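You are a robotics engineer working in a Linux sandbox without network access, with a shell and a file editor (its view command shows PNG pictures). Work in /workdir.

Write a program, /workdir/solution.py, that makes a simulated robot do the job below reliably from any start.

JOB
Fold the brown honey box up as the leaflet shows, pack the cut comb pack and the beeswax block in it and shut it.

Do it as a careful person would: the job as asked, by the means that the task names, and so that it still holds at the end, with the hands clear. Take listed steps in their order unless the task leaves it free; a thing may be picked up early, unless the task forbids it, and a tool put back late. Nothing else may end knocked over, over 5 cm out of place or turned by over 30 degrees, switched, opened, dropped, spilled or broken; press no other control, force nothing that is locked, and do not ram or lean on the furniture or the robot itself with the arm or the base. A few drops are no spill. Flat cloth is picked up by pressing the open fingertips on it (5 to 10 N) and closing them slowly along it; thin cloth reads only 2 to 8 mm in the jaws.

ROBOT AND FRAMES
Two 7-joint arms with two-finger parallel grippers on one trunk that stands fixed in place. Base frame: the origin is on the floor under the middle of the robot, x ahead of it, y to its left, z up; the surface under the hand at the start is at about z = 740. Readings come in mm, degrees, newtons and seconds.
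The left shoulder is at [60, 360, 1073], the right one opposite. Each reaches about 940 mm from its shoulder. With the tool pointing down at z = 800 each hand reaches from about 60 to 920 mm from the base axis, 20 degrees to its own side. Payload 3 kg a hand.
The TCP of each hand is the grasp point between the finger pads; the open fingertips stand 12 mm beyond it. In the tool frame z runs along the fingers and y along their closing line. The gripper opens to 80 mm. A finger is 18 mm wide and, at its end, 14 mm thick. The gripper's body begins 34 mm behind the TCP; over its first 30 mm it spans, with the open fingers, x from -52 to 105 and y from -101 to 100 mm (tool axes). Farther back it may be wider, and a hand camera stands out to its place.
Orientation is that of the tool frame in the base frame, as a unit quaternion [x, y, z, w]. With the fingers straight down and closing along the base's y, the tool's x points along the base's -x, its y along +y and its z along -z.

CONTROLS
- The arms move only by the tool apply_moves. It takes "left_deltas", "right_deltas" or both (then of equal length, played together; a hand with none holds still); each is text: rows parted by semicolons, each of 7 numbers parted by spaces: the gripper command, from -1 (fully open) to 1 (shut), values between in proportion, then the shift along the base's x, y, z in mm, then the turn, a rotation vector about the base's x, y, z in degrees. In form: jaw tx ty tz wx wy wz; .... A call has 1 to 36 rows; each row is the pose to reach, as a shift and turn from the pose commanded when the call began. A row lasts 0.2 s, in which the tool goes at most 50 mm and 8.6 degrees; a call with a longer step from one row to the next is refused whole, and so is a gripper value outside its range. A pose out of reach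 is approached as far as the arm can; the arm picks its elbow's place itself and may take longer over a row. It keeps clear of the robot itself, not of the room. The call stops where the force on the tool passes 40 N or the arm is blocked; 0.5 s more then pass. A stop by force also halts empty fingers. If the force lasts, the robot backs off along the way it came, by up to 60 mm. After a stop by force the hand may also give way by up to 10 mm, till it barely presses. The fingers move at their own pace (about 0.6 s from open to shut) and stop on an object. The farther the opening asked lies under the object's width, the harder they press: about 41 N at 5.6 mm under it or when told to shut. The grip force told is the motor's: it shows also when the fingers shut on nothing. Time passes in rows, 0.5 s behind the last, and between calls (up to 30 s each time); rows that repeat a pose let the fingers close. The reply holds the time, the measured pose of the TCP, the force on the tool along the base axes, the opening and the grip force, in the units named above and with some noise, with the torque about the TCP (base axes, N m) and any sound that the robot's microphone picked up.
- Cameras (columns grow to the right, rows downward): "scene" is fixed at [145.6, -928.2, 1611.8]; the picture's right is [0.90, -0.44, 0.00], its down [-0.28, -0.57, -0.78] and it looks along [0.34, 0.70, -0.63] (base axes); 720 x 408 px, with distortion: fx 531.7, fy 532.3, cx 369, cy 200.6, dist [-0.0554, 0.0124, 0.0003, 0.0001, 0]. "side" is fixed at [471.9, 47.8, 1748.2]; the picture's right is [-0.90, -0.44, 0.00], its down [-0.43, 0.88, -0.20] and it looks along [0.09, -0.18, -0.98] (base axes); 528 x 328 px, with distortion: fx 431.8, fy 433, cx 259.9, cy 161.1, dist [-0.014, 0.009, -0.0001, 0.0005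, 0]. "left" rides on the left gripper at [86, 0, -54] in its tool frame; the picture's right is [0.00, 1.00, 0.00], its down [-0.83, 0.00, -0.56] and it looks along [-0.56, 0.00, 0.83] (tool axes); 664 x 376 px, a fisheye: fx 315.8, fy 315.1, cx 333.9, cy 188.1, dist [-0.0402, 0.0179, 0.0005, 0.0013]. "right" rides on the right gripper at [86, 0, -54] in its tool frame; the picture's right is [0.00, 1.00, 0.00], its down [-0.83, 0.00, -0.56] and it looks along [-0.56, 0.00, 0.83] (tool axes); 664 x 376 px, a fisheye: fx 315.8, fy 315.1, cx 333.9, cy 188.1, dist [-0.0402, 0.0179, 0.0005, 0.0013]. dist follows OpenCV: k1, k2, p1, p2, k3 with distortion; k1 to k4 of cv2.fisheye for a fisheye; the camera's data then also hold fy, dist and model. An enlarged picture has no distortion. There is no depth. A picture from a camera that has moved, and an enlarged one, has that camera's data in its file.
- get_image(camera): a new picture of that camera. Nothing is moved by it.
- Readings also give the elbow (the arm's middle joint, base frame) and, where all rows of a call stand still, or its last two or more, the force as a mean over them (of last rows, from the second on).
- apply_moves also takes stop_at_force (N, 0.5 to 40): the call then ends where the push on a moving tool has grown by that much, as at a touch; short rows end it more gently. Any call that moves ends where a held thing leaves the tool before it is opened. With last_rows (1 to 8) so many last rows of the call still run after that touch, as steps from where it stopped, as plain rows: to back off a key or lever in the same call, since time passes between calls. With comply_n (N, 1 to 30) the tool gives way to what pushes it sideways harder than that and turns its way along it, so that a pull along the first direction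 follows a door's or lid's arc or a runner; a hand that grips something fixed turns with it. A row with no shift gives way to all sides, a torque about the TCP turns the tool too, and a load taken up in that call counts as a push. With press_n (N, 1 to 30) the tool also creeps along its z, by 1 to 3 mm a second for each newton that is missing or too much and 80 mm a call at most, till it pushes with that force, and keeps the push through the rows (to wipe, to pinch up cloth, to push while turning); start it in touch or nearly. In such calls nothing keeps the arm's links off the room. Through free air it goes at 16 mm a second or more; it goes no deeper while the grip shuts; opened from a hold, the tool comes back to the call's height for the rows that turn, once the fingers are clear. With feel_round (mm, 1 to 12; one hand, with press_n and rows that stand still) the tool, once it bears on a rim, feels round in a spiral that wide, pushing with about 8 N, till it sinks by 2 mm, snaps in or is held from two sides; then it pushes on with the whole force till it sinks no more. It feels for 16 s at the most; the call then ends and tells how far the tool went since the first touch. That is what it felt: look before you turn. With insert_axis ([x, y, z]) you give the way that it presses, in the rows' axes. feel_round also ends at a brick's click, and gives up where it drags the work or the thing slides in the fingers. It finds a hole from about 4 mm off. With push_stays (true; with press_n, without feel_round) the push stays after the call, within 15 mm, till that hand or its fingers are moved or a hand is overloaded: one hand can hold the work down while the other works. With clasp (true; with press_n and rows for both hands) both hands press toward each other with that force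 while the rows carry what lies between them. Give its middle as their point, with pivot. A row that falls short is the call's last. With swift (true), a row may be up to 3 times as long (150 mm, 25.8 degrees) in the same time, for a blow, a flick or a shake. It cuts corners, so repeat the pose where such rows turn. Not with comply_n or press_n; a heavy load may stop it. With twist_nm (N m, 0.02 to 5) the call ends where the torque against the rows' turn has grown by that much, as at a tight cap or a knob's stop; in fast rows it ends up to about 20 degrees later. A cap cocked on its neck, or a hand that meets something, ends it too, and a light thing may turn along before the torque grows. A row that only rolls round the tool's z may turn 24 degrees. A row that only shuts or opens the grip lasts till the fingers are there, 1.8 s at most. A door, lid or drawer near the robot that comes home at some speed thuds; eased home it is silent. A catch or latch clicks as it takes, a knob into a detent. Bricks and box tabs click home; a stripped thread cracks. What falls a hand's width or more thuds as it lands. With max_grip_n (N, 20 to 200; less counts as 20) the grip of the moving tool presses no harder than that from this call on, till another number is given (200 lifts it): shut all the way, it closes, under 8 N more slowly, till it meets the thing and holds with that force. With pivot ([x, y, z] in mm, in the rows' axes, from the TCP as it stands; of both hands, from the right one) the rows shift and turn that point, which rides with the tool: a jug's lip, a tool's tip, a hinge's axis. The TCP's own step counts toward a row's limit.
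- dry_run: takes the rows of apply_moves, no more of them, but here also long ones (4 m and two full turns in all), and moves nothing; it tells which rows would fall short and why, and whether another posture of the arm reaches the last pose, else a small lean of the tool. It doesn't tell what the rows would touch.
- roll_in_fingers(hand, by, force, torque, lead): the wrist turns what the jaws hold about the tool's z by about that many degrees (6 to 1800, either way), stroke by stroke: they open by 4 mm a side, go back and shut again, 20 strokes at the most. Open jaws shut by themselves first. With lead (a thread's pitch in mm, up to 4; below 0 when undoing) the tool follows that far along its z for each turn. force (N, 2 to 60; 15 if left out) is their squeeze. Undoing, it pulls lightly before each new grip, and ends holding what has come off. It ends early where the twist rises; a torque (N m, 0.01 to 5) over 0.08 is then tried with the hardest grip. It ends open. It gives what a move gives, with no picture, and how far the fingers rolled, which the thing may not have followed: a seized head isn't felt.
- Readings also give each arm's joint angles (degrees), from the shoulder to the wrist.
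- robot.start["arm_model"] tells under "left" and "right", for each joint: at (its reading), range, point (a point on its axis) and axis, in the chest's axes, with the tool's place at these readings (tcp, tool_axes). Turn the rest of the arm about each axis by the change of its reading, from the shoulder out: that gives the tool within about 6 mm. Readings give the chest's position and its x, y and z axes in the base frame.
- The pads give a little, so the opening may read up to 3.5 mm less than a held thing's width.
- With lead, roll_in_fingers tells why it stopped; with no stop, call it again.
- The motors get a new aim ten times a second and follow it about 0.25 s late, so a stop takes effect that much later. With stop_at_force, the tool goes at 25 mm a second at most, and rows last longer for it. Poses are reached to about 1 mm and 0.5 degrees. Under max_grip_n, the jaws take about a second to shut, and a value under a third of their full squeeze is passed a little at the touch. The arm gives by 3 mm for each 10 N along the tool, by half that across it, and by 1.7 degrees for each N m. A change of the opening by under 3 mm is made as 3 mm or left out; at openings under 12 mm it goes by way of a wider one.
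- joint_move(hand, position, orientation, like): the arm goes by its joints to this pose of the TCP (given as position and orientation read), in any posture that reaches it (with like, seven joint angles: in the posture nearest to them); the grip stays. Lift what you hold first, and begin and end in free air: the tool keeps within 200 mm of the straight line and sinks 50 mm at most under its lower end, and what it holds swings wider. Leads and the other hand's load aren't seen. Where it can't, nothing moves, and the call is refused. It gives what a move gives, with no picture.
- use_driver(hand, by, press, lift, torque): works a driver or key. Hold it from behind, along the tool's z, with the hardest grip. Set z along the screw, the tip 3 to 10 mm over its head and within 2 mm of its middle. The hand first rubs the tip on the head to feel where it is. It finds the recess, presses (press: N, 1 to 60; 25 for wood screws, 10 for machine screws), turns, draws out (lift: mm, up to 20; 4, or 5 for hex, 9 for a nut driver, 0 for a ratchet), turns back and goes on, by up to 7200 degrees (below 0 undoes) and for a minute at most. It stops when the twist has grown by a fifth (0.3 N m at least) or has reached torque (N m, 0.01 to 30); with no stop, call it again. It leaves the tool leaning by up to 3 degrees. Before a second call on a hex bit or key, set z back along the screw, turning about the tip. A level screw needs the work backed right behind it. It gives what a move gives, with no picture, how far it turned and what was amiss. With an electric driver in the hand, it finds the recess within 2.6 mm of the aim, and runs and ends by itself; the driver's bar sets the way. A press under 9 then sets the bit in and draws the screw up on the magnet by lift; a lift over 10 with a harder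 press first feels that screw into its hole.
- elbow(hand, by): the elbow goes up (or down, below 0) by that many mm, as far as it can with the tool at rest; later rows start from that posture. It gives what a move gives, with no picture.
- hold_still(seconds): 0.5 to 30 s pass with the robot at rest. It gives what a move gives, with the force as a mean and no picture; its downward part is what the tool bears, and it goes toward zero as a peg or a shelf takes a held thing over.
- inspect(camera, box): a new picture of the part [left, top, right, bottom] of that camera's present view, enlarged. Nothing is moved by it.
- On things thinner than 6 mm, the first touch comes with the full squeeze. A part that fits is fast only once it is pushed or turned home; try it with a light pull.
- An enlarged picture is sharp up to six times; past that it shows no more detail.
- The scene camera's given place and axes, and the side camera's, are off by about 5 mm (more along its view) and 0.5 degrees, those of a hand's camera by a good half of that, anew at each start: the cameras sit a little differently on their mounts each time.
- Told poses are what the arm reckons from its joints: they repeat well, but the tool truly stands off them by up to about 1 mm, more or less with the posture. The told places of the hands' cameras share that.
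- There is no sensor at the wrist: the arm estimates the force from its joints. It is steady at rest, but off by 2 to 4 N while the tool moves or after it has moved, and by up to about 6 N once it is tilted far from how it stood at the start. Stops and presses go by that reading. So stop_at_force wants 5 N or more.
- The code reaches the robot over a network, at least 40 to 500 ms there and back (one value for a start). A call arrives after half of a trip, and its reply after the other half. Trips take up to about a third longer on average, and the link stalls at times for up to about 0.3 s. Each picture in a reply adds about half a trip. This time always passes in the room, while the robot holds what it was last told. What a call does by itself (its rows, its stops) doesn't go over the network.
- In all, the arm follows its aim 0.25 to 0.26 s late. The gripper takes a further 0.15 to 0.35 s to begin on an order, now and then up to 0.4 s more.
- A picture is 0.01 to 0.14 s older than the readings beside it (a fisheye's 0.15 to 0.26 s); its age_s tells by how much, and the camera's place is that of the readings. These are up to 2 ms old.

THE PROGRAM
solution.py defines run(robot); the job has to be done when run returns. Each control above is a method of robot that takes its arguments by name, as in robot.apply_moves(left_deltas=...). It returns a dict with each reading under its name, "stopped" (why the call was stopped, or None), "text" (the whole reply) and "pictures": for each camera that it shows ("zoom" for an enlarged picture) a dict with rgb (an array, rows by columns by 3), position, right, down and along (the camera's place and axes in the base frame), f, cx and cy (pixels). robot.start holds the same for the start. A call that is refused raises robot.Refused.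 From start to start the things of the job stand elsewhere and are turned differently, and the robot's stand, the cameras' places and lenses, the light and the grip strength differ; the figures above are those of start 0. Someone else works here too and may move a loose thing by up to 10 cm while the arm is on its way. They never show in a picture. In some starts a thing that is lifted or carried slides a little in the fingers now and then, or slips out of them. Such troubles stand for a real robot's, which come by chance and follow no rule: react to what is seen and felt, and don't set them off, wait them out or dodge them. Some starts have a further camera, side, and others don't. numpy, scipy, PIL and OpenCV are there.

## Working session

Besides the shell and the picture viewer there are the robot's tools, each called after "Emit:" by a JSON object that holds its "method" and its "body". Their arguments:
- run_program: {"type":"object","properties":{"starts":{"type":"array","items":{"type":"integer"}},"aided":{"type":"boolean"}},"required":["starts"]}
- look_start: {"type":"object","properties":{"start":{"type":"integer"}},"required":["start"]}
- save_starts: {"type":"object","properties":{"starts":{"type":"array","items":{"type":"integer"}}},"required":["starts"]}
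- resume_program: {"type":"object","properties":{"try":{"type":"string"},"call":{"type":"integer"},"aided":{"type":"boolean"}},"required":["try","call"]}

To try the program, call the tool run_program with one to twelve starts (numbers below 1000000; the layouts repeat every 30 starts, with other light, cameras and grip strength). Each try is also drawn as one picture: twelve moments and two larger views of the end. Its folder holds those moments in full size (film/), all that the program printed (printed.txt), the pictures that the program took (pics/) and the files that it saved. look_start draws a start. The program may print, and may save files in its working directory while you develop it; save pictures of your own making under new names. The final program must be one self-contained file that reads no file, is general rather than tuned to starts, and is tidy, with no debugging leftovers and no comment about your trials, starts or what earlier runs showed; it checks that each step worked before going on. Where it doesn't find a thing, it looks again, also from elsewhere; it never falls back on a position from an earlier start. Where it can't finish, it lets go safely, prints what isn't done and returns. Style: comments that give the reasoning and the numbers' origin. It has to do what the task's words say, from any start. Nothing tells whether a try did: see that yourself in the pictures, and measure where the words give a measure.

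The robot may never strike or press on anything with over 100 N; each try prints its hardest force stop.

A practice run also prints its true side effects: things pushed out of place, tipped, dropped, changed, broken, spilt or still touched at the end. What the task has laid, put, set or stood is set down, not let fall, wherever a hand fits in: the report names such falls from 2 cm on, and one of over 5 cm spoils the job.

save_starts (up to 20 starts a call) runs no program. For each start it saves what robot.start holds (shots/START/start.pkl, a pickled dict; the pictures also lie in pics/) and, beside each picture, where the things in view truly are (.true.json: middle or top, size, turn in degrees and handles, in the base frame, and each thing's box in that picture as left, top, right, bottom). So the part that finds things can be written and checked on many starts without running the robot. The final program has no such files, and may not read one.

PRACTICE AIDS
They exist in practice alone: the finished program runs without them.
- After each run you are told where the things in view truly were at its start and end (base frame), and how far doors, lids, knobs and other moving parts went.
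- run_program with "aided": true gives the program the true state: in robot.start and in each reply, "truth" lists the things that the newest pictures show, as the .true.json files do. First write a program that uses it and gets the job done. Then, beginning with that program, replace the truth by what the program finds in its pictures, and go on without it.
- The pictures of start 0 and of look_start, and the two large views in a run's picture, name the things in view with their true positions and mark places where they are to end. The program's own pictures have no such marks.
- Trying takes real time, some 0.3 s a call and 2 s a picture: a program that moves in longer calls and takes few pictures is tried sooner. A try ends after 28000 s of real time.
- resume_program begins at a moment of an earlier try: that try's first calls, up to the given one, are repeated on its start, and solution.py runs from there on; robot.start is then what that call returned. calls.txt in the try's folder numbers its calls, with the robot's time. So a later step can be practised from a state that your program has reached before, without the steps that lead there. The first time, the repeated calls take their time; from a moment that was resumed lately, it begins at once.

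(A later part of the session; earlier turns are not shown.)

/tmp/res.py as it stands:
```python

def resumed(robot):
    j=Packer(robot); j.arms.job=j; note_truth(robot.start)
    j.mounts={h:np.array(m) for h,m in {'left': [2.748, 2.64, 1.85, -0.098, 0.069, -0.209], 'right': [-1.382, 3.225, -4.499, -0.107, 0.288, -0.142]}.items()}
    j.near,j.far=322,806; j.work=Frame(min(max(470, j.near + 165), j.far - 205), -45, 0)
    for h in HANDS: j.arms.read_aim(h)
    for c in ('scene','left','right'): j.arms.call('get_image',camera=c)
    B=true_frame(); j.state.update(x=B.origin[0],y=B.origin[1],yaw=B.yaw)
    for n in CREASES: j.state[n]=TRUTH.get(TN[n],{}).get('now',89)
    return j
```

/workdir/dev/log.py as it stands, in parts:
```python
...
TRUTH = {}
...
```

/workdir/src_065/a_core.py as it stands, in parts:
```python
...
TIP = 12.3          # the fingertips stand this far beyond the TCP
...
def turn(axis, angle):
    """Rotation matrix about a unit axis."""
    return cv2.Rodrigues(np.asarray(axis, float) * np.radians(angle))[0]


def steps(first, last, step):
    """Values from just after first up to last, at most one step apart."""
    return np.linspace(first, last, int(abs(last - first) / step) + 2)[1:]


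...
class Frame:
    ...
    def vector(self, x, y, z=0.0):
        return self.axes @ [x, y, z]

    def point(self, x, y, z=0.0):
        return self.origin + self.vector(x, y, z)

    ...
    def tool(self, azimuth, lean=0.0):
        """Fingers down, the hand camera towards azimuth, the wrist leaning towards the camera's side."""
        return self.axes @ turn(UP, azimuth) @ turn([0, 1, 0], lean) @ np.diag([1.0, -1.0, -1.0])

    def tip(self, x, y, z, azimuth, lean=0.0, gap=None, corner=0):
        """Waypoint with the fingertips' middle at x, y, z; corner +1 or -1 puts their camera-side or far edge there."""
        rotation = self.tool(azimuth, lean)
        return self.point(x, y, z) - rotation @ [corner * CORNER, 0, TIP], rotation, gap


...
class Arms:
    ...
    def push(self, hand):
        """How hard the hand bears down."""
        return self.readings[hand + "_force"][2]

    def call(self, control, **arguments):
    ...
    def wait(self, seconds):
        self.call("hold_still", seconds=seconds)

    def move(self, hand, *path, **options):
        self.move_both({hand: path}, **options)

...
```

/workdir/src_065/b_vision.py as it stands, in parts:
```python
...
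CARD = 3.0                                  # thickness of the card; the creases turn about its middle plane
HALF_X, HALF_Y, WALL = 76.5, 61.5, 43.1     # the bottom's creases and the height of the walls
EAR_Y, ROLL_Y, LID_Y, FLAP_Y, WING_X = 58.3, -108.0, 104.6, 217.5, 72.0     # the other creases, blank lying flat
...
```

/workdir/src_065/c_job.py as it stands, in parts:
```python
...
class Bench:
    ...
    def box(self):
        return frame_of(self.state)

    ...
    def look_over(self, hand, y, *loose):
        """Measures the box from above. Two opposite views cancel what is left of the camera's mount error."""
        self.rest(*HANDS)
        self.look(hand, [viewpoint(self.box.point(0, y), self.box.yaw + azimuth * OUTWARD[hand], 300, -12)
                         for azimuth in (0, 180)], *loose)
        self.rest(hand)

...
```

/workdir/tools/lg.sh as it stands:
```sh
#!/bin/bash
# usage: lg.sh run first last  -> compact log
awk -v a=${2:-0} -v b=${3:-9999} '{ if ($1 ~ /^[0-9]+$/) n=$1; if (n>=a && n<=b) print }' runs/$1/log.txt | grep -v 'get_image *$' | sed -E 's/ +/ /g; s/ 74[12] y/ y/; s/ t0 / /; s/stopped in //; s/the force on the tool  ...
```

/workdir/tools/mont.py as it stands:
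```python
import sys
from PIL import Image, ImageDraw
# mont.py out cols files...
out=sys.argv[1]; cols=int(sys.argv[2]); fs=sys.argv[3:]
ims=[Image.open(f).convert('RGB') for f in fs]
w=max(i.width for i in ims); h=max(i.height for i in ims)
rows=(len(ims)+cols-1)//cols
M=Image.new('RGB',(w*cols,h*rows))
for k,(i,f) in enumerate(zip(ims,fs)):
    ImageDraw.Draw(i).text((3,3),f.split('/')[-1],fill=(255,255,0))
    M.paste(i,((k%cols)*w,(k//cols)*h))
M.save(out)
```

```bash
cd /workdir; for r in runs/057_* runs/061_*; do echo -n "${r:5} "; awk '/start_back_wall/{f=1} f&&/SEE/{print}' $r/log.txt | sed -E 's/.* (bw=[^ ]+)( l=[^ ]+)?.* (rlw=[^ ]+) .*/\1\2/' | sed -E 's/=[-0-9]+\//=/g' | uniq | head -5| tr '\n' '|';  awk '/start_back_wall/{f=1} f&&/SEE/{print; exit}' $r/log.txt | grep -oE '(rlw|llw|rbe|lbe)=[-0-9/]+' | sed -E 's/=[-0-9]+\//=/g' | tr '\n' ' '; echo; done; tools/lg.sh 061_start57 415 470 200 | grep -A42 -m1 start_back_wall
```

```text
057_start30 bw=14 l=12|bw=44 l=13|bw=91 l=59|bw=87 l=93|rbe=80 rlw=90 lbe=83 llw=92 
057_start35 bw=6 l=16|bw=30 l=42|bw=28 l=42|bw=36 l=42|bw=84 l=71|rbe=77 rlw=90 lbe=79 llw=95 
057_start37 bw=7 l=15|bw=31 l=42|bw=36 l=42|bw=84 l=70|bw=87 l=96|rbe=77 rlw=90 lbe=80 llw=95 
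057_start39 bw=17 l=12|bw=45 l=12|bw=91 l=61|bw=87 l=93|rbe=81 rlw=90 lbe=79 llw=92 
057_start41 bw=12 l=12|bw=43 l=13|bw=91 l=60|bw=87 l=92|rbe=81 rlw=90 lbe=82 llw=94 
057_start42 bw=10 l=13|bw=44 l=14|bw=91 l=62|bw=87 l=93|rbe=81 rlw=90 lbe=82 llw=95 
057_start44 bw=18 l=10|bw=44 l=10|bw=91 l=60|bw=87 l=94|rbe=82 rlw=90 lbe=83 llw=94 
057_start45 bw=15 l=12|bw=44 l=13|bw=91 l=60|bw=87 l=93|rbe=79 rlw=90 lbe=80 llw=92 
057_start47 bw=16 l=8|bw=44 l=9|bw=91 l=60|bw=87 l=94|rbe=82 rlw=90 lbe=82 llw=93 
057_start48 bw=17 l=8|bw=45 l=9|bw=91 l=61|bw=87 l=93|rbe=81 rlw=90 lbe=84 llw=96 
057_start49     SEE 470.8 -45.0 y0.4 err(-1.2 0.0 0.1) fw=89 wt=80 iw=99 lf=69 rs=89 rfe=90 rbe=79 rlw=91 ls=89 lfe=90 lbe=78 llw=94 ag 0.91 0.92 True|bw=17 l=11|bw=44 l=11|bw=91 l=61|bw=87 l=94|rbe=79 rlw=91 lbe=78 llw=94 
057_start50 bw=11 l=13|bw=11 l=12|bw=44 l=14|bw=91 l=60|bw=87 l=93|rbe=81 rlw=90 lbe=82 llw=95 
061_start31 bw=5 l=15|bw=28 l=42|bw=34 l=43|bw=36 l=43|bw=87 l=96|rbe=77 rlw=90 lbe=79 llw=94 
061_start32 bw=10 l=13|bw=43 l=14|bw=87 l=93|rbe=81 rlw=90 lbe=82 llw=93 
061_start33 bw=11 l=12|bw=44 l=13|bw=87 l=93|rbe=81 rlw=90 lbe=84 llw=94 
061_start43     SEE 462.2 -55.7 y1.3 err(0.2 1.3 0.3) fw=89 wt=86 iw=94 l=19 lf=75 rs=89 rfe=90 rbe=77 rlw=90 ls=89 lfe=90 lbe=71 llw=95 ag 0.94 0.94 True|bw=31 l=45|bw=35 l=46|bw=87 l=95|rbe=77 rlw=90 lbe=71 llw=95 
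061_start51 bw=9 l=14|bw=45 l=16|bw=87 l=94|rbe=81 rlw=90 lbe=83 llw=94 
061_start52 bw=13 l=12|bw=44 l=13|bw=87 l=90|rbe=81 rlw=90 lbe=82 llw=95 
061_start53 bw=22 l=3|bw=19 l=2|bw=44 l=4|bw=87 l=94|rbe=80 rlw=90 lbe=83 llw=94 
061_start55 bw=4 l=17|bw=31 l=44|bw=34 l=44|bw=36 l=44|bw=87 l=95|rbe=76 rlw=90 lbe=78 llw=94 
061_start56 
061_start57 bw=8 l=14|bw=42 l=20|bw=87 l=93|rbe=82 rlw=90 lbe=82 llw=95 
061_start58 bw=7 l=14|bw=29 l=39|bw=36 l=40|bw=37 l=40|bw=87 l=95|rbe=81 rlw=90 lbe=81 llw=96 
061_start59 
415 908.1 start_back_wall:1249 box 475 -52 y-0.4 L(58.4 167.8 91.8)(88.0 167.8 91.7) g29.6 f0.1 F(1 0 -1) 
416 910.5 hold_front:1192 box 475 -52 y-0.4 R(22.3 -52.2 56.9)(-17.7 -52.3 57.0) g40.0 f0.1 F(0 -1 1) 
417 912.8 hold_front:1193 box 475 -52 y-0.4 R(22.2 -51.9 52.3)(-17.8 -51.9 52.3) g40.0 f0.1 F(-4 -2 16) fw=90 
418 914.9 hold_front:1194 box 476 -52 y0.0 RF16 hold_still 
419 917.5 start_back_wall:1251 box 476 -52 y0.0 L(59.0 166.8 18.8)(88.6 166.6 18.7) g29.6 f0.0 F(1 0 -0) RF17 fw=89 
420 918.7 start_back_wall:1252 box 476 -52 y-0.4 L(71.0 167.5 18.5)(73.8 167.5 18.5) g2.8 f26.6 F(1 0 -1) RF16 rlw=90 
421 923.2 start_back_wall:1253 box 477 -53 747 y-1.0 t5 L(70.1 111.2 95.4)(72.9 111.2 95.4) g2.8 f26.7 F(1 5 -0) RF18 rfe=91 fw=91 l=37 bw=21 rbe=79 lfe=91 
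422 926.8 start_back_wall:1254 box 477 -53 746 y-1.0 t4 RF16 hold_still l=33 bw=26 rbe=81 
423 929.0 start_back_wall:1255 box 476 -53 y0.0 L(71.5 145.0 61.5)(74.3 145.0 61.5) g2.8 f27.0 F(1 -4 -1) RF17 fw=90 l=19 bw=14 rbe=82 
424 930.3 start_back_wall:1256 box 476 -53 y0.0 L(60.7 146.9 61.1)(85.3 146.7 61.1) g24.6 f0.1 F(1 -1 1) RF16 rfe=90 l=14 bw=8 lfe=90 
425 932.3 start_back_wall:1257 box 476 -53 y0.0 L(60.9 124.1 108.9)(85.5 123.9 108.9) g24.6 f0.0 F(0 -1 -1) RF16 lbe=82 
426 933.9 start_back_wall:1258 box 476 -53 y0.0 L(1.1 300.0 156.9)(1.1 300.0 156.9) g0.0 f20.5 F(0 0 -1) RF16 
427 935.3 act:1278 box 476 -53 y0.0 R(20.9 -50.6 106.0)(-19.1 -50.5 106.1) g40.0 f0.1 F(-1 -0 1) fw=89 
428 937.6 rest:526 box 476 -53 y0.0 L(-55.6 383.2 229.9)(-55.6 383.2 229.9) g0.0 f20.6 F(0 0 1) R(-35.8 -277.6 230.3)(-75.8 -277.6 230.3) g40.0 f0.0 F(0 1 -0) [ 23 -27 -19 159 -12 48 -76] [ 32 -29 -29
429 941.0 view:517 box 476 -53 y0.0 R(14.3 122.2 204.4)(13.6 42.2 204.3) g80.0 f0.1 F(1 0 -0) 
431 945.8 view:517 box 476 -53 y0.0 R(7.3 44.1 204.8)(-23.9 117.7 204.7) g80.0 f0.2 F(1 -0 -0) 
432 947.2 view:517 box 476 -53 y0.0 R(-11.6 41.8 205.0)(-11.3 121.8 204.8) g80.0 f0.0 F(1 0 -0) 
 SEE 476.9 -52.1 y-0.4 err(0.9 0.9 -0.4) fw=89/89 wt=85/86 iw=92/93 bw=9/8 l=12/14 lf=75/75 rs=90/89 rfe=83/90 rbe=80/82 rlw=90/90 ls=89/89 lfe=83/90 lbe=80/82 llw=95/95 ag 0.92 0.92 True
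434 952.0 rest:526 box 476 -53 y0.0 R(-15.9 -276.7 229.5)(-95.9 -276.9 229.5) g80.0 f0.0 F(1 -0 -0) [ 23 -27 -19 159 -12 48 -76] [ 53 -38 -51 157 -35 55 -59]
435 954.0 rest:533 box 476 -53 y0.0 joint_move [ 23 -27 -19 159 -12 48 -76] [ 13 -26 -9 159 -6 46 -81]
436 955.4 push_lid:1230 box 476 -53 y0.0 L(3.1 299.3 156.8)(3.1 299.3 156.8) g0.0 f21.1 F(0 0 -1) 
437 957.8 hold_front:1192 box 476 -53 y0.0 R(20.0 -52.1 57.2)(-20.0 -52.0 57.3) g40.0 f0.1 F(0 -2 1) 
438 960.1 hold_front:1193 box 476 -52 y0.0 R(20.6 -52.8 52.2)(-19.2 -52.6 52.2) g39.8 f0.1 F(-4 -2 16) fw=90 
439 962.2 hold_front:1194 box 477 -52 y0.0 RF16 hold_still 
440 964.0 push_lid:1233 box 477 -52 y0.0 L(1.5 272.8 12.5)(1.5 272.8 12.5) g0.0 f21.8 F(0 -1 -1) RF16 
441 965.8 push_lid:1234 box 477 -52 y0.0 L(0.7 217.5 12.6)(0.7 217.5 12.6) g0.0 f20.9 F(1 -0 -1) RF17 fw=89 
442 973.7 push_lid:1235 box 478 -52 745 y0.0 t4 L(-0.6 99.5 98.4)(-0.6 99.5 98.4) g0.0 f20.8 F(2 2 -2) RF16 lbe=85 fw=91 l=45 bw=41 
443 977.5 push_lid:1235 box 478 -52 745 y0.0 t3 L(-1.2 41.8 85.1)(-1.2 41.8 85.1) g0.0 f21.3 F(2 2 -2) RF16 lbe=89 fw=90 l=34 bw=87 rbe=89 
444 980.1 stand_back_wall:1264 box 478 -52 744 y0.0 t3 RF16 hold_still 
445 986.9 stand_back_wall:1265 box 478 -52 y0.0 L(0.4 272.7 13.2)(0.4 272.7 13.2) g0.0 f21.6 F(2 -1 -0) RF16 lbe=85 fw=89 l=21 bw=43 rbe=85 
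446 988.5 stand_back_wall:1266 box 478 -52 y0.0 L(0.5 299.2 156.4)(0.5 299.2 156.4) g0.0 f20.6 F(1 1 0) RF15 fw=90 l=20 
447 989.9 act:1278 box 477 -53 y0.0 R(19.3 -52.7 106.0)(-20.7 -52.6 106.1) g40.0 f0.0 F(1 0 0) fw=89 bw=42 
448 992.1 rest:526 box 477 -53 y0.0 L(-57.3 383.6 229.4)(-57.3 383.6 229.4) g0.0 f21.5 F(-1 -0 -0) R(-37.4 -276.6 230.3)(-77.4 -276.7 230.3) g40.0 f0.1 F(-0 1 0) [ 28 -28 -24 159 -15 48 -74] [ 14 -26 
449 995.5 view:517 box 477 -53 y0.0 R(13.8 121.0 204.8)(13.1 41.0 205.1) g80.0 f0.1 F(-0 1 0) 
451 1000.3 view:517 box 477 -53 y0.0 R(6.7 43.2 204.6)(-24.4 116.9 204.4) g80.0 f0.2 F(-1 0 -1) 
452 1001.8 view:517 box 477 -53 y0.0 R(-11.8 41.1 205.1)(-11.2 121.1 204.9) g80.0 f0.0 F(0 0 -2) 
 SEE 477.8 -53.7 y-0.4 err(0.8 -0.7 -0.4) fw=89/89 wt=85/86 iw=92/93 bw=42/42 l=20/20 lf=73/75 rs=90/89 rfe=81/90 rbe=82/85 rlw=91/90 ls=88/89 lfe=82/90 lbe=82/85 llw=95/95 ag 0.89 0.89 True
454 1006.7 rest:526 box 477 -53 y0.0 R(-17.0 -277.1 229.9)(-97.0 -277.3 229.7) g80.0 f0.1 F(-1 1 -0) [ 28 -28 -24 159 -15 48 -74] [ 35 -30 -32 159 -20 49 -70]
455 1008.2 rest:533 box 477 -53 y0.0 joint_move [ 28 -28 -24 159 -15 48 -74] [ 13 -26 -9 159 -6 46 -81]
456 1010.4 view:517 box 477 -53 y0.0 R(-14.7 -344.8 32.5)(-94.7 -344.8 32.1) g80.0 f0.0 F(0 -0 0) 
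 FIND comb pack (array([ 421.6, -399. ]), 90) err [-0.4 0. ] 0.0
458 1011.7 grasp:692 box 477 -53 y0.0 R(-15.6 -345.8 28.6)(-95.6 -345.6 28.2) g80.0 f0.1 F(1 0 -1) 
459 1014.3 grasp:693 box 477 -53 y0.0 R(-15.0 -345.9 9.2)(-95.0 -345.9 8.8) g80.0 f0.1 F(1 0 1) 
```

```bash
cd /workdir/runs/065_start63/pics; python3 /workdir/tools/mont.py /tmp/m63.png 2 505_right.png 509_right.png 526_right.png 530_right.png 547_right.png 550_right.png;  sed -n 452,498p ../calls.txt | tr '\n' ';'
```

```text
452 995.2 s apply_moves;453 996.7 s apply_moves;454 996.8 s get_image;455 1001.6 s apply_moves;456 1003.4 s joint_move;457 1005.2 s apply_moves;458 1008.1 s apply_moves;459 1010.3 s apply_moves;460 1012.5 s hold_still;461 1014.5 s apply_moves;462 1016.4 s apply_moves;463 1024.2 s apply_moves;464 1028.7 s apply_moves;465 1031.3 s hold_still;466 1038.4 s apply_moves;467 1039.9 s apply_moves;468 1041.3 s apply_moves;469 1044.0 s apply_moves;470 1047.2 s apply_moves;471 1047.3 s get_image;472 1052.1 s apply_moves;473 1053.6 s apply_moves;474 1053.7 s get_image;475 1058.4 s apply_moves;476 1060.0 s joint_move;477 1061.8 s apply_moves;478 1064.7 s apply_moves;479 1066.9 s apply_moves;480 1069.1 s hold_still;481 1070.9 s apply_moves;482 1072.8 s apply_moves;483 1079.2 s apply_moves;484 1081.9 s hold_still;485 1086.1 s apply_moves;486 1087.6 s apply_moves;487 1089.0 s apply_moves;488 1091.7 s apply_moves;489 1093.2 s joint_move;490 1096.4 s apply_moves;491 1096.6 s get_image;492 1101.3 s apply_moves;493 1102.8 s apply_moves;494 1103.0 s get_image;495 1108.9 s apply_moves;496 1110.5 s joint_move;497 1112.6 s apply_moves;498 1112.7 s get_image;
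```

View /tmp/m63.png

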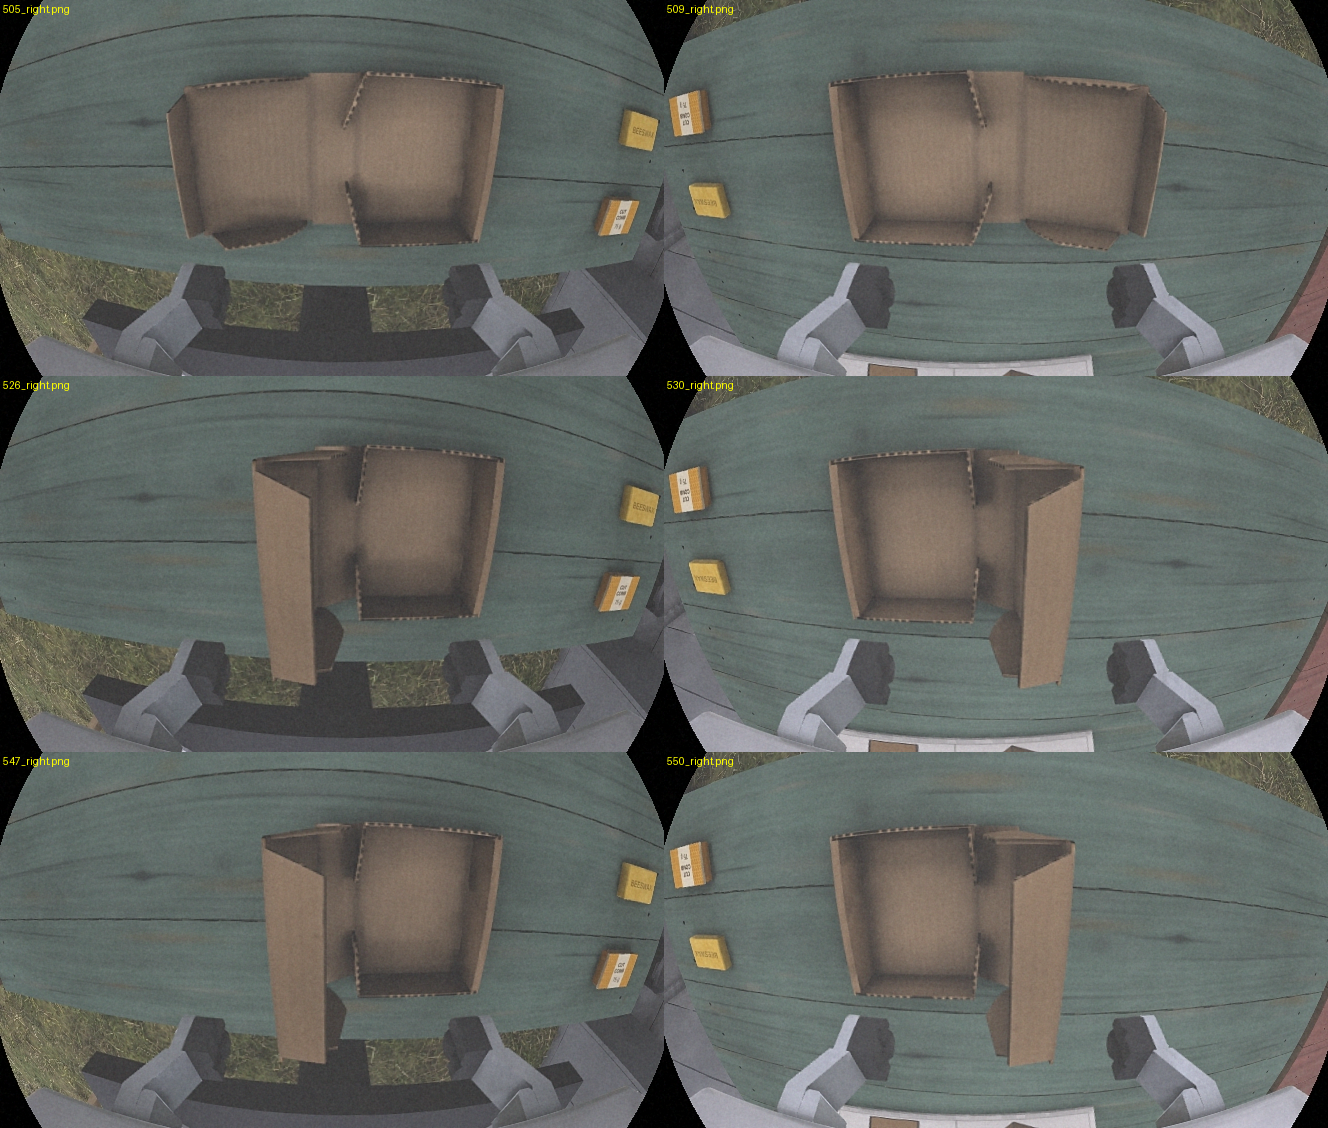

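```bash
cd /workdir; sed -n 428,451p runs/065_start63/calls.txt | tr '\n' ';'
cat > exp/e38.py <<'EOF'
def run(robot):
    j=resumed(robot)
    def show(tag):
        j.arms.call("get_image", camera="scene"); print(tag,[(n,round(TRUTH.get(n,{}).get('now',-99))) for n in ('back wall','lid','right lid wing','right side')], TRUTH['brown honey box']['tilt'], round(j.arms.push('right')), np.round(j.arms.readings['left_force']))
    try:
        j.look_over("right", 80, "back wall", "lid"); show('before')
        self=j; box, first = self.box, 0
        def handle(angle, height=17, gap=None):
            raised = turn(box.vector(1, 0), angle)
            rotation = raised @ box.tool(90, 28)
            inward = np.interp(angle - first, [0, 20], [0, 1])
            tips = box.point(0, HALF_Y, CARD / 2) + raised @ box.vector(WING_X, WALL + 62 - inward, height)
            return tips - TIP * rotation[:, 2], rotation, gap
        def hold(z): return box.tip(HALF_X-27, -30, z, -90, 44, 40, corner=1)
        self.move("left", handle(first, 90, 30))
        self.holder="right"
        self.move("right", hold(100), hold(50)); self.move("right", hold(37.5), mm=1.3); self.wait(1.5); show('held')
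        self.move("left", handle(first), mm=8)
        self.move("left", handle(first, gap=0), max_grip_n=40)
        a=0
        for b in (15,30,40,46,52):
            self.move("left", *map(handle, steps(a, b, 3)), laden=True); a=b; show(b)
        self.wait(3); show('waited')
        self.move("left", *map(handle, steps(a, 26, 4)))
        self.move("left", handle(26, gap=25), max_grip_n=200)
        self.move("left", handle(26, 70), mm=8); show('after')
    except Trouble as e: print(e)
EOF
./mkd /tmp/res.py exp/e38.py
```

```text
428 939.8 s hold_still;429 942.6 s apply_moves;430 944.5 s apply_moves;431 946.0 s apply_moves;432 947.6 s apply_moves;433 947.8 s get_image;434 951.4 s apply_moves;435 953.0 s joint_move;436 955.8 s apply_moves;437 958.8 s apply_moves;438 961.1 s apply_moves;439 963.2 s hold_still;440 965.9 s apply_moves;441 967.1 s apply_moves;442 971.6 s apply_moves;443 975.2 s hold_still;444 977.5 s apply_moves;445 978.9 s apply_moves;446 981.0 s apply_moves;447 982.8 s apply_moves;448 984.2 s apply_moves;449 986.9 s apply_moves;450 990.1 s apply_moves;451 990.3 s get_image;
```

```bash
cd /workdir; ls; wc -l src/*.py solution.py; diff -r src src_065 && echo same; cat exp/e38.py; cat /tmp/res.py | head -80
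```

```text
__pycache__
dev
exp
lib.py
mk
mk.sh
mkd
pics
runs
shots
solution.py
src
src_048
src_053
src_057
src_061
src_065
st1.py
st2.py
st3.py
start0
tools
view
   187 src/a_core.py
   294 src/b_vision.py
   273 src/c_job.py
   431 src/d_fold.py
   254 src/e_shut.py
  1545 solution.py
  2984 total
same
def run(robot):
    j=resumed(robot)
    def show(tag):
        j.arms.call("get_image", camera="scene"); print(tag,[(n,round(TRUTH.get(n,{}).get('now',-99))) for n in ('back wall','lid','right lid wing','right side')], TRUTH['brown honey box']['tilt'], round(j.arms.push('right')), np.round(j.arms.readings['left_force']))
    try:
        j.look_over("right", 80, "back wall", "lid"); show('before')
        self=j; box, first = self.box, 0
        def handle(angle, height=17, gap=None):
            raised = turn(box.vector(1, 0), angle)
            rotation = raised @ box.tool(90, 28)
            inward = np.interp(angle - first, [0, 20], [0, 1])
            tips = box.point(0, HALF_Y, CARD / 2) + raised @ box.vector(WING_X, WALL + 62 - inward, height)
            return tips - TIP * rotation[:, 2], rotation, gap
        def hold(z): return box.tip(HALF_X-27, -30, z, -90, 44, 40, corner=1)
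        self.move("left", handle(first, 90, 30))
        self.holder="right"
        self.move("right", hold(100), hold(50)); self.move("right", hold(37.5), mm=1.3); self.wait(1.5); show('held')
        self.move("left", handle(first), mm=8)
        self.move("left", handle(first, gap=0), max_grip_n=40)
        a=0
        for b in (15,30,40,46,52):
            self.move("left", *map(handle, steps(a, b, 3)), laden=True); a=b; show(b)
        self.wait(3); show('waited')
        self.move("left", *map(handle, steps(a, 26, 4)))
        self.move("left", handle(26, gap=25), max_grip_n=200)
        self.move("left", handle(26, 70), mm=8); show('after')
    except Trouble as e: print(e)

def resumed(robot):
    j=Packer(robot); j.arms.job=j; note_truth(robot.start)
    j.mounts={h:np.array(m) for h,m in {'left': [2.748, 2.64, 1.85, -0.098, 0.069, -0.209], 'right': [-1.382, 3.225, -4.499, -0.107, 0.288, -0.142]}.items()}
    j.near,j.far=322,806; j.work=Frame(min(max(470, j.near + 165), j.far - 205), -45, 0)
    for h in HANDS: j.arms.read_aim(h)
    for c in ('scene','left','right'): j.arms.call('get_image',camera=c)
    B=true_frame(); j.state.update(x=B.origin[0],y=B.origin[1],yaw=B.yaw)
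    for n in CREASES: j.state[n]=TRUTH.get(TN[n],{}).get('now',89)
    return j
```

```bash
cd /workdir; cat src/e_shut.py
```

```text
# ---------------------------------------------------------------------------------------------- lid and packing

class Packer(Folder):
    """Raises the lid, packs the goods and shuts the box."""

    def front_hold(self, z):
        """The right fingertips over the front wall, the hand leaning well away from the lid's path."""
        return self.box.tip(0, -59.5, z, -90, 44, 40, corner=1)

    def hold_front(self):
        self.holder = "right"
        self.move("right", self.front_hold(100), self.front_hold(51))
        self.move("right", self.front_hold(41), mm=1.3)
        self.wait(1.5)
        if self.arms.pose("right")[0][2] - self.arms.aim["right"][0][2] < 8 * GIVE:
            raise Trouble("the fingers have slipped off the front wall")

    def behind_lid(self, y, z, lean):
        return self.box.tip(0, y, z, 90, lean, 0, corner=-1)

    def pushing_lid(self, wall, lid):
        """The shut left fingers on the lid's outside, with the back wall and the lid creased by these angles.

        The wrist leans back as far as its camera clears the table, and the fingertips keep near enough to the
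        lid's far edge for the palm, 46 mm behind them, not to catch the flap."""
        angle = wall + lid
        hinge, along, outside = [HALF_Y, CARD / 2] + WALL * cs(wall), cs(angle), cs(angle - 90)
        height = (hinge + 80 * along)[1]
        lean = min(np.interp(angle, [110, 145], [50, 40]), 22 + np.degrees(np.arcsin(min(height - 6, 123) / 123)))
        skew = angle + lean - 90        # between the fingers and the lid
        if skew < 0:    # the lid's far edge rides on the fingers' back; the flap is 34 mm long and rests at 73 degrees
            tip = hinge + LID * along - min(22, 41 - 34 * cs(skew + 73)[0]) * cs(90 - lean)
        else:           # the nearer the hinge they push, the more it is the back wall that gives
            back = min(np.interp(skew, [0, 17, 46, 60], [22, 32, 48, 70]), np.interp(angle, [110, 135], [70, 43]))
            tip = hinge + (LID - back) * along
            if skew > 90:       # past square, their other edge is the one that touches
                tip += 2 * CORNER * cs(skew - 90)[1] * outside
        return self.behind_lid(*(tip + CARD / 2 * outside), lean)

    def push_lid(self, last):
        """Pins the box and pushes the lid up from behind until it stands at last degrees to the table.

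        The back wall takes most of the turn until it meets the ears. Returns the way the hand went."""
        wall, lid = self.state["back wall"], self.state["lid"]
        path = [self.pushing_lid(wall - 8, lid)]
        for angle in steps(wall + lid - 1, last, 5):
            raised = min(90, wall + 0.85 * (angle - wall - lid))
            path.append(self.pushing_lid(raised, angle - raised))
        behind = shifted(path[0], self.box.vector(0, 55))
        self.move("left", self.behind_lid(290, 160, 25))
        if wall + lid < 135:    # beyond that the flap hangs over the front wall, and the push is a downward one
            self.hold_front()
        self.move("left", behind, mm=25)
        self.move("left", path[0], mm=10)
        self.move("left", *path[1:], mm=5)
        return [behind] + path

    def start_back_wall(self):
        """Lifts the lid by a wing, as one stiff piece with the back wall, so that the lower crease gives first."""
        box, first = self.box, max(self.state["back wall"], 0)

        def handle(angle, height=17, gap=None):
            raised = turn(box.vector(1, 0), angle)
            rotation = raised @ box.tool(90, 28)
            inward = np.interp(angle - first, [0, 20], [0, 3.5])    # keeps the crease down on the table
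            tips = box.point(0, HALF_Y, CARD / 2) + raised @ box.vector(WING_X, WALL + 62 - inward, height)
            return tips - TIP * rotation[:, 2], rotation, gap

        self.move("left", handle(first, 90, 30))
        self.hold_front()
        self.move("left", handle(first), mm=8)
        self.move("left", handle(first, gap=0), max_grip_n=40)
        self.move("left", *map(handle, steps(first, 56, 3)), laden=True)    # any higher and the arms would meet
        self.wait(3)
        self.move("left", *map(handle, steps(56, 26, 4)))
        self.move("left", handle(26, gap=25), max_grip_n=200)
        self.move("left", handle(26, 70), mm=8)
        self.move("left", self.behind_lid(290, 160, 20))
        self.state["back wall"] = 24

    def stand_back_wall(self):
        """Stands the back wall against the ears; it springs back to half way."""
        path = self.push_lid(min(108 + self.state["lid"], 130))
        self.wait(2)
        self.move("left", *path[::-1], mm=12)
        self.move("left", self.behind_lid(290, 160, 20))
        self.state["back wall"] = 44

    def fold_back_wall(self):
        def recheck():
            self.look_over("right", 80, "back wall", "lid")

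        def act():
            if self.state["back wall"] + self.state["lid"] < 18:    # too low for the fingers to get under the lid
                self.start_back_wall()
            else:
                self.stand_back_wall()
            self.move("right", self.front_hold(100), mm=15)
            recheck()

        self.rest(*HANDS)
        self.fold("raising the back wall", lambda: self.state["back wall"] > 35, act, recheck, tries=5)

    def look_inside(self):
        """Notes which of the goods lie in the box, and at which X and Y."""
        view = self.view("right", viewpoint(self.box.point(0, 10), self.box.yaw - 90, 260, -20))
        self.match([view], [])
        found = {name: find_block(name, [view], CARD) for name in GOODS}
        spots = {name: self.box.local(place.origin)[:2] for name, place in found.items() if place}
        self.packed = {name: spot for name, spot in spots.items() if np.all(np.abs(spot) < [HALF_X, HALF_Y])}

    def put_in(self, name, place, x, z):
        """Takes one of the goods over the front wall and lets go at X = x with the fingertips at height z."""
        place = self.grasp("right", name, place)
        box = self.box
        low, high = GRIP_Z + 12, GRIP_Z + 52
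        self.carry("right", name, place.tip(0, 0, low, 0), place.tip(-110, 0, low, 0), box.tip(x, -150, low, -90))
        self.carry("right", name, box.tip(x, -125, high, -90), box.tip(x, 4, high, -90), mm=25)
        self.carry("right", name, box.tip(x, 4, z + 5, -90), mm=6)
        self.move("right", box.tip(x, 4, z, -90), mm=1.5)
        self.move("right", box.tip(x, 4, z, -90, gap=self.arms.gap("right") + 4), max_grip_n=200)
        self.move("right", box.tip(x, 4, 60, -90), mm=6)

    def pack(self, name, place, x, z):
        def recheck():
            nonlocal place
            self.look_inside()
            if name not in self.packed:
                place = self.locate(name)
                self.rest(*HANDS)

        def act():
            self.put_in(name, place, x, z)
            recheck()

        self.repeat(f"packing the {name}", lambda: name in self.packed, act, recheck, tries=4)

    def push_comb(self):
        """The shut fingers slide the comb pack to X = -38, which leaves a gap at the side for the lid's wing."""
        y = self.packed.get("comb pack", (0, 4))[1]

        def pushing(x, z):
            return self.box.tip(x, y, z, -90, gap=0)

        self.move("right", pushing(38, 90), pushing(38, 60))
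        self.move("right", pushing(38, 12), mm=8)
        self.move("right", pushing(4, 12), mm=3)
        self.move("right", pushing(12, 14), pushing(12, 100), mm=15)
        self.look_inside()

    def pack_goods(self, places):
        """Both lie lengthwise along Y. The walls leave the fingers no room to set the comb down far to the side,
        so it is pushed there; the wax is let go with the fingertips just over the comb, 12 mm above the bottom."""
        self.keep_in_place()
        self.pack("comb pack", places["comb pack"], -15, GRIP_Z + CARD + 0.5)
        self.repeat("pushing the comb pack aside", lambda: "comb pack" in self.packed and self.packed["comb pack"][0] < -32,
                    self.push_comb, self.look_inside)
        self.pack("wax block", places["wax block"], 21, CARD + GOODS["comb pack"][2] + 1)

    def tuck_flap(self):
        """Step 8. The left hand swings the lid over while the right one bends the flap in behind the front wall."""
        def guiding(y, z, lean=30):
            return self.box.tip(0, y, z, -90, lean, 40, corner=-1)

        def tucking(lid, flap, radius=25):
            # The fingertips' edge on the flap's outside, never so low that the fingers meet the front wall.
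            y, z = ([HALF_Y, CARD / 2 + WALL] + LID * cs(90 + lid)
                    + radius * cs(90 + lid + flap) + CARD / 2 * cs(lid + flap))
            return guiding(y, max(z, 54.5))

        self.push_lid(145)
        if self.holder:
            self.move("right", self.front_hold(50), guiding(-85, 64, 44), mm=4)
        self.move("right", guiding(-88, 92), mm=4 if self.holder else 20)
        self.holder = None
        self.move("left", self.pushing_lid(90, 63), mm=2)
        self.state.update({"back wall": 88, "lid": 65})
        self.move("right", *(tucking(63, flap) for flap in (42, 60, 75, 90, 106)), mm=2)
        down = ((67, 25), (71, 25), (74, 21), (77, 16))
        self.move_both({"left": [self.pushing_lid(90, lid) for lid, _ in down],
                        "right": [tucking(lid, 104, radius) for lid, radius in down]}, mm=1.5)
        self.move("right", guiding(-80, 58), mm=3)
        self.move("right", guiding(-110, 110), mm=15)

    def press_lid(self):
        """Presses the lid home and gives its creases time to set."""
        for lid in (82, 86, 89, 92, 95):
            self.move("left", self.pushing_lid(90, lid), mm=2)
            if self.arms.push("left") > 18:
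                break
        self.wait(10)
        self.move("left", shifted(self.arms.aim["left"], 10 * UP), mm=2)
        self.move("left", shifted(self.arms.aim["left"], self.box.vector(0, 40, 60)), mm=15)
        self.state.update({"back wall": 88, "lid": 92, "flap": 87})

    def shut(self):
        """Only the flap's friction behind the front wall keeps the lid down, so a lid that stays down is tucked in."""
        def angle():
            return self.state["back wall"] + self.state["lid"]

        def recheck():
            self.rest(*HANDS)
            self.look("right", [viewpoint(self.box.point(0, 30), self.box.yaw - 90, 300, -12),
                                viewpoint(self.box.point(0, 20, 20), self.box.yaw - 170, 280, 12)], "back wall", "lid")
            self.rest(*HANDS)

        def act():
            if angle() < 165:
                self.tuck_flap()
            else:
                self.move("left", *(shifted(self.pushing_lid(90, 72), z * UP, 0) for z in (80, 10)), mm=20)
            self.press_lid()
            recheck()

        self.look_over("right", 80, "back wall", "lid")
        self.repeat("shutting the lid", lambda: angle() > 175, act, recheck, tries=4)


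def run(robot):
    job = Packer(robot)
    places = {}

    def set_up():
        job.survey()
        for name, offset in (("wax block", 65), ("comb pack", -65)):
            places[name] = job.park(name, job.work.origin[0] + offset)
        job.bring_blank()

    def fold_ears():
        job.fold_ears(1)
        job.fold_ears(-1)

    def crease_lid():
        job.rest(*HANDS)
        for name in ("right wing", "left wing", "right wing", "flap"):      # folding one wing may press the other back
            job.fold_lid_part(name)

    plan = [("clear the work place", set_up), ("fold the sides up", job.fold_sides), ("fold the ears in", fold_ears),
            ("roll and lock the front wall", job.fold_front), ("crease the wings and the flap", crease_lid),
            ("raise the back wall", job.fold_back_wall), ("pack the goods", lambda: job.pack_goods(places)),
            ("shut the lid", job.shut)]
    try:
        while plan:
            plan[0][1]()
            plan.pop(0)
        print("The box is folded, packed and shut.")
    except Trouble as trouble:
        print(f"Stopped: {trouble}. Not done: {', '.join(name for name, _ in plan)}.")
    try:
        job.withdraw()
    except Trouble as trouble:
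        print(f"The hands could not be drawn clear: {trouble}.")
```

Emit:
{"method": "resume_program", "body": {"try": "065_start63", "call": 435, "aided": true}}

```text
start 63: the program ran to its end; ended at 1005 s after 34 calls; force stops 1, the hardest at 40 N; side effects: honey box right side is still touched; picture: runs/067_start63/film.png
truly, at the start (base frame, mm): brown honey box middle [538.0, 86.0, 741.0], turned -99.0 degrees; cut comb pack middle [525.0, 249.0, 750.0], turned -168.0 degrees; brown honey box inside top [539.0, 86.0, 743.0], turned -99.0 degrees; beeswax block middle [471.0, -151.0, 748.0], turned -34.0 degrees; brown honey box left side middle [553.0, 183.0, 741.0], turned to 0.0 degrees (shut 90.0, open 0.0); brown honey box left back ear middle [635.0, 170.0, 741.0], turned to 0.0 degrees (shut 90.0, open 0.0); brown honey box left front ear middle [469.0, 197.0, 741.0], turned to -0.0 degrees (shut 90.0, open 0.0); brown honey box right side middle [522.0, -11.0, 741.0], turned to 0.0 degrees (shut 90.0, open 0.0); brown honey box left lid wing middle [714.0, 147.0, 741.0], turned to 0.0 degrees (shut 90.0, open 0.0); brown honey box right back ear middle [603.0, -24.0, 741.0], turned to 0.0 degrees (shut 90.0, open 0.0); brown honey box back wall middle [620.0, 73.0, 741.0], turned to -0.0 degrees (shut 90.0, open 0.0); brown honey box front wall middle [455.0, 100.0, 741.0], turned to -0.0 degrees (shut 90.0, open 0.0); brown honey box right front ear middle [438.0, 3.0, 741.0], turned to -0.0 degrees (shut 90.0, open 0.0); brown honey box wall top middle [431.0, 104.0, 741.0], turned to -0.0 degrees (shut 90.0, open 0.0); brown honey box inner wall middle [407.0, 108.0, 741.0], turned to 0.0 degrees (shut 90.0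, open 0.0); brown honey box lid middle [697.0, 60.0, 741.0], turned to -0.0 degrees (shut 90.0, open 0.0)
truly, at the end (base frame, mm): brown honey box middle [488.0, -63.0, 742.0], turned 2.0 degrees; cut comb pack middle [423.0, -401.0, 750.0], turned -90.0 degrees; brown honey box inside top [488.0, -61.0, 743.0], turned 2.0 degrees; beeswax block middle [552.0, -401.0, 748.0], turned -90.0 degrees; brown honey box right front ear middle [540.0, -119.0, 764.0], turned to 89.8 degrees (shut 90.0, open 0.0); brown honey box right side middle [565.0, -60.0, 763.0], turned to 88.7 degrees (shut 90.0, open 0.0); brown honey box wall top middle [490.0, -121.0, 785.0], turned to 84.7 degrees (shut 90.0, open 0.0); brown honey box inner wall middle [490.0, -118.0, 764.0], turned to 94.3 degrees (shut 90.0, open 0.0); brown honey box front wall middle [491.0, -125.0, 763.0], turned to 89.3 degrees (shut 90.0, open 0.0); brown honey box right lid wing middle [554.0, 98.0, 771.0], turned to 88.8 degrees (shut 90.0, open 0.0); brown honey box right back ear middle [539.0, 4.0, 763.0], turned to 73.3 degrees (shut 90.0, open 0.0); brown honey box left front ear middle [441.0, -123.0, 764.0], turned to 89.5 degrees (shut 90.0, open 0.0); brown honey box lid middle [482.0, 97.0, 755.0], turned to 14.2 degrees (shut 90.0, open 0.0); brown honey box left side middle [411.0, -66.0, 763.0], turned to 88.8 degrees (shut 90.0, open 0.0); brown honey box back wall middle [485.0, 20.0, 742.0], turned to 0.0 degrees (shut 90.0, open 0.0); brown honey box lid flap middle [480.0, 152.0, 786.0], turned to 71.2 degrees (shut 90.0, open 0.0)
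truly, parts that move: brown honey box left side turns from 90 (shut) to 0 (open) degrees: 0 at the start, 0 to 147.7 on the way, 88.8 at the end; brown honey box left back ear turns from 90 (shut) to 0 (open) degrees: 0 at the start, -26.9 to 138.7 on the way, 75.7 at the end; brown honey box left front ear turns from 90 (shut) to 0 (open) degrees: -0 at the start, -26.4 to 146.2 on the way, 89.5 at the end; brown honey box right side turns from 90 (shut) to 0 (open) degrees: 0 at the start, 0 to 147.8 on the way, 88.7 at the end; brown honey box left lid wing turns from 90 (shut) to 0 (open) degrees: 0 at the start, 0 to 159.3 on the way, 92.8 at the end; brown honey box right back ear turns from 90 (shut) to 0 (open) degrees: 0 at the start, -27 to 134.2 on the way, 73.3 at the end; brown honey box back wall turns from 90 (shut) to 0 (open) degrees: -0 at the start, -0.8 to 15.3 on the way, 0 at the end; brown honey box front wall turns from 90 (shut) to 0 (open) degrees: -0 at the start, -0.1 to 95.9 on the way, 89.3 at the end
before [('back wall', 0), ('lid', 0), ('right lid wing', 89), ('right side', 90)] 0 1 [0. 0. 1.]
held [('back wall', 0), ('lid', 0), ('right lid wing', 89), ('right side', 90)] 1 8 [3. 2. 1.]
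15 [('back wall', 10), ('lid', 4), ('right lid wing', 90), ('right side', 89)] 1 9 [-0.  3.  0.]
30 [('back wall', 12), ('lid', 16), ('right lid wing', 91), ('right side', 88)] 3 11 [-0.  7. -2.]
40 [('back wall', 12), ('lid', 25), ('right lid wing', 91), ('right side', 88)] 5 13 [-2. 11. -3.]
46 [('back wall', 13), ('lid', 32), ('right lid wing', 92), ('right side', 88)] 6 13 [-2. 10. -3.]
52 [('back wall', 14), ('lid', 38), ('right lid wing', 91), ('right side', 88)] 7 13 [-1.  9. -4.]
waited [('back wall', 15), ('lid', 38), ('right lid wing', 91), ('right side', 88)] 6 13 [-1.  7. -4.]
after [('back wall', 0), ('lid', 14), ('right lid wing', 89), ('right side', 89)] 0 7 [0. 1. 1.]
```

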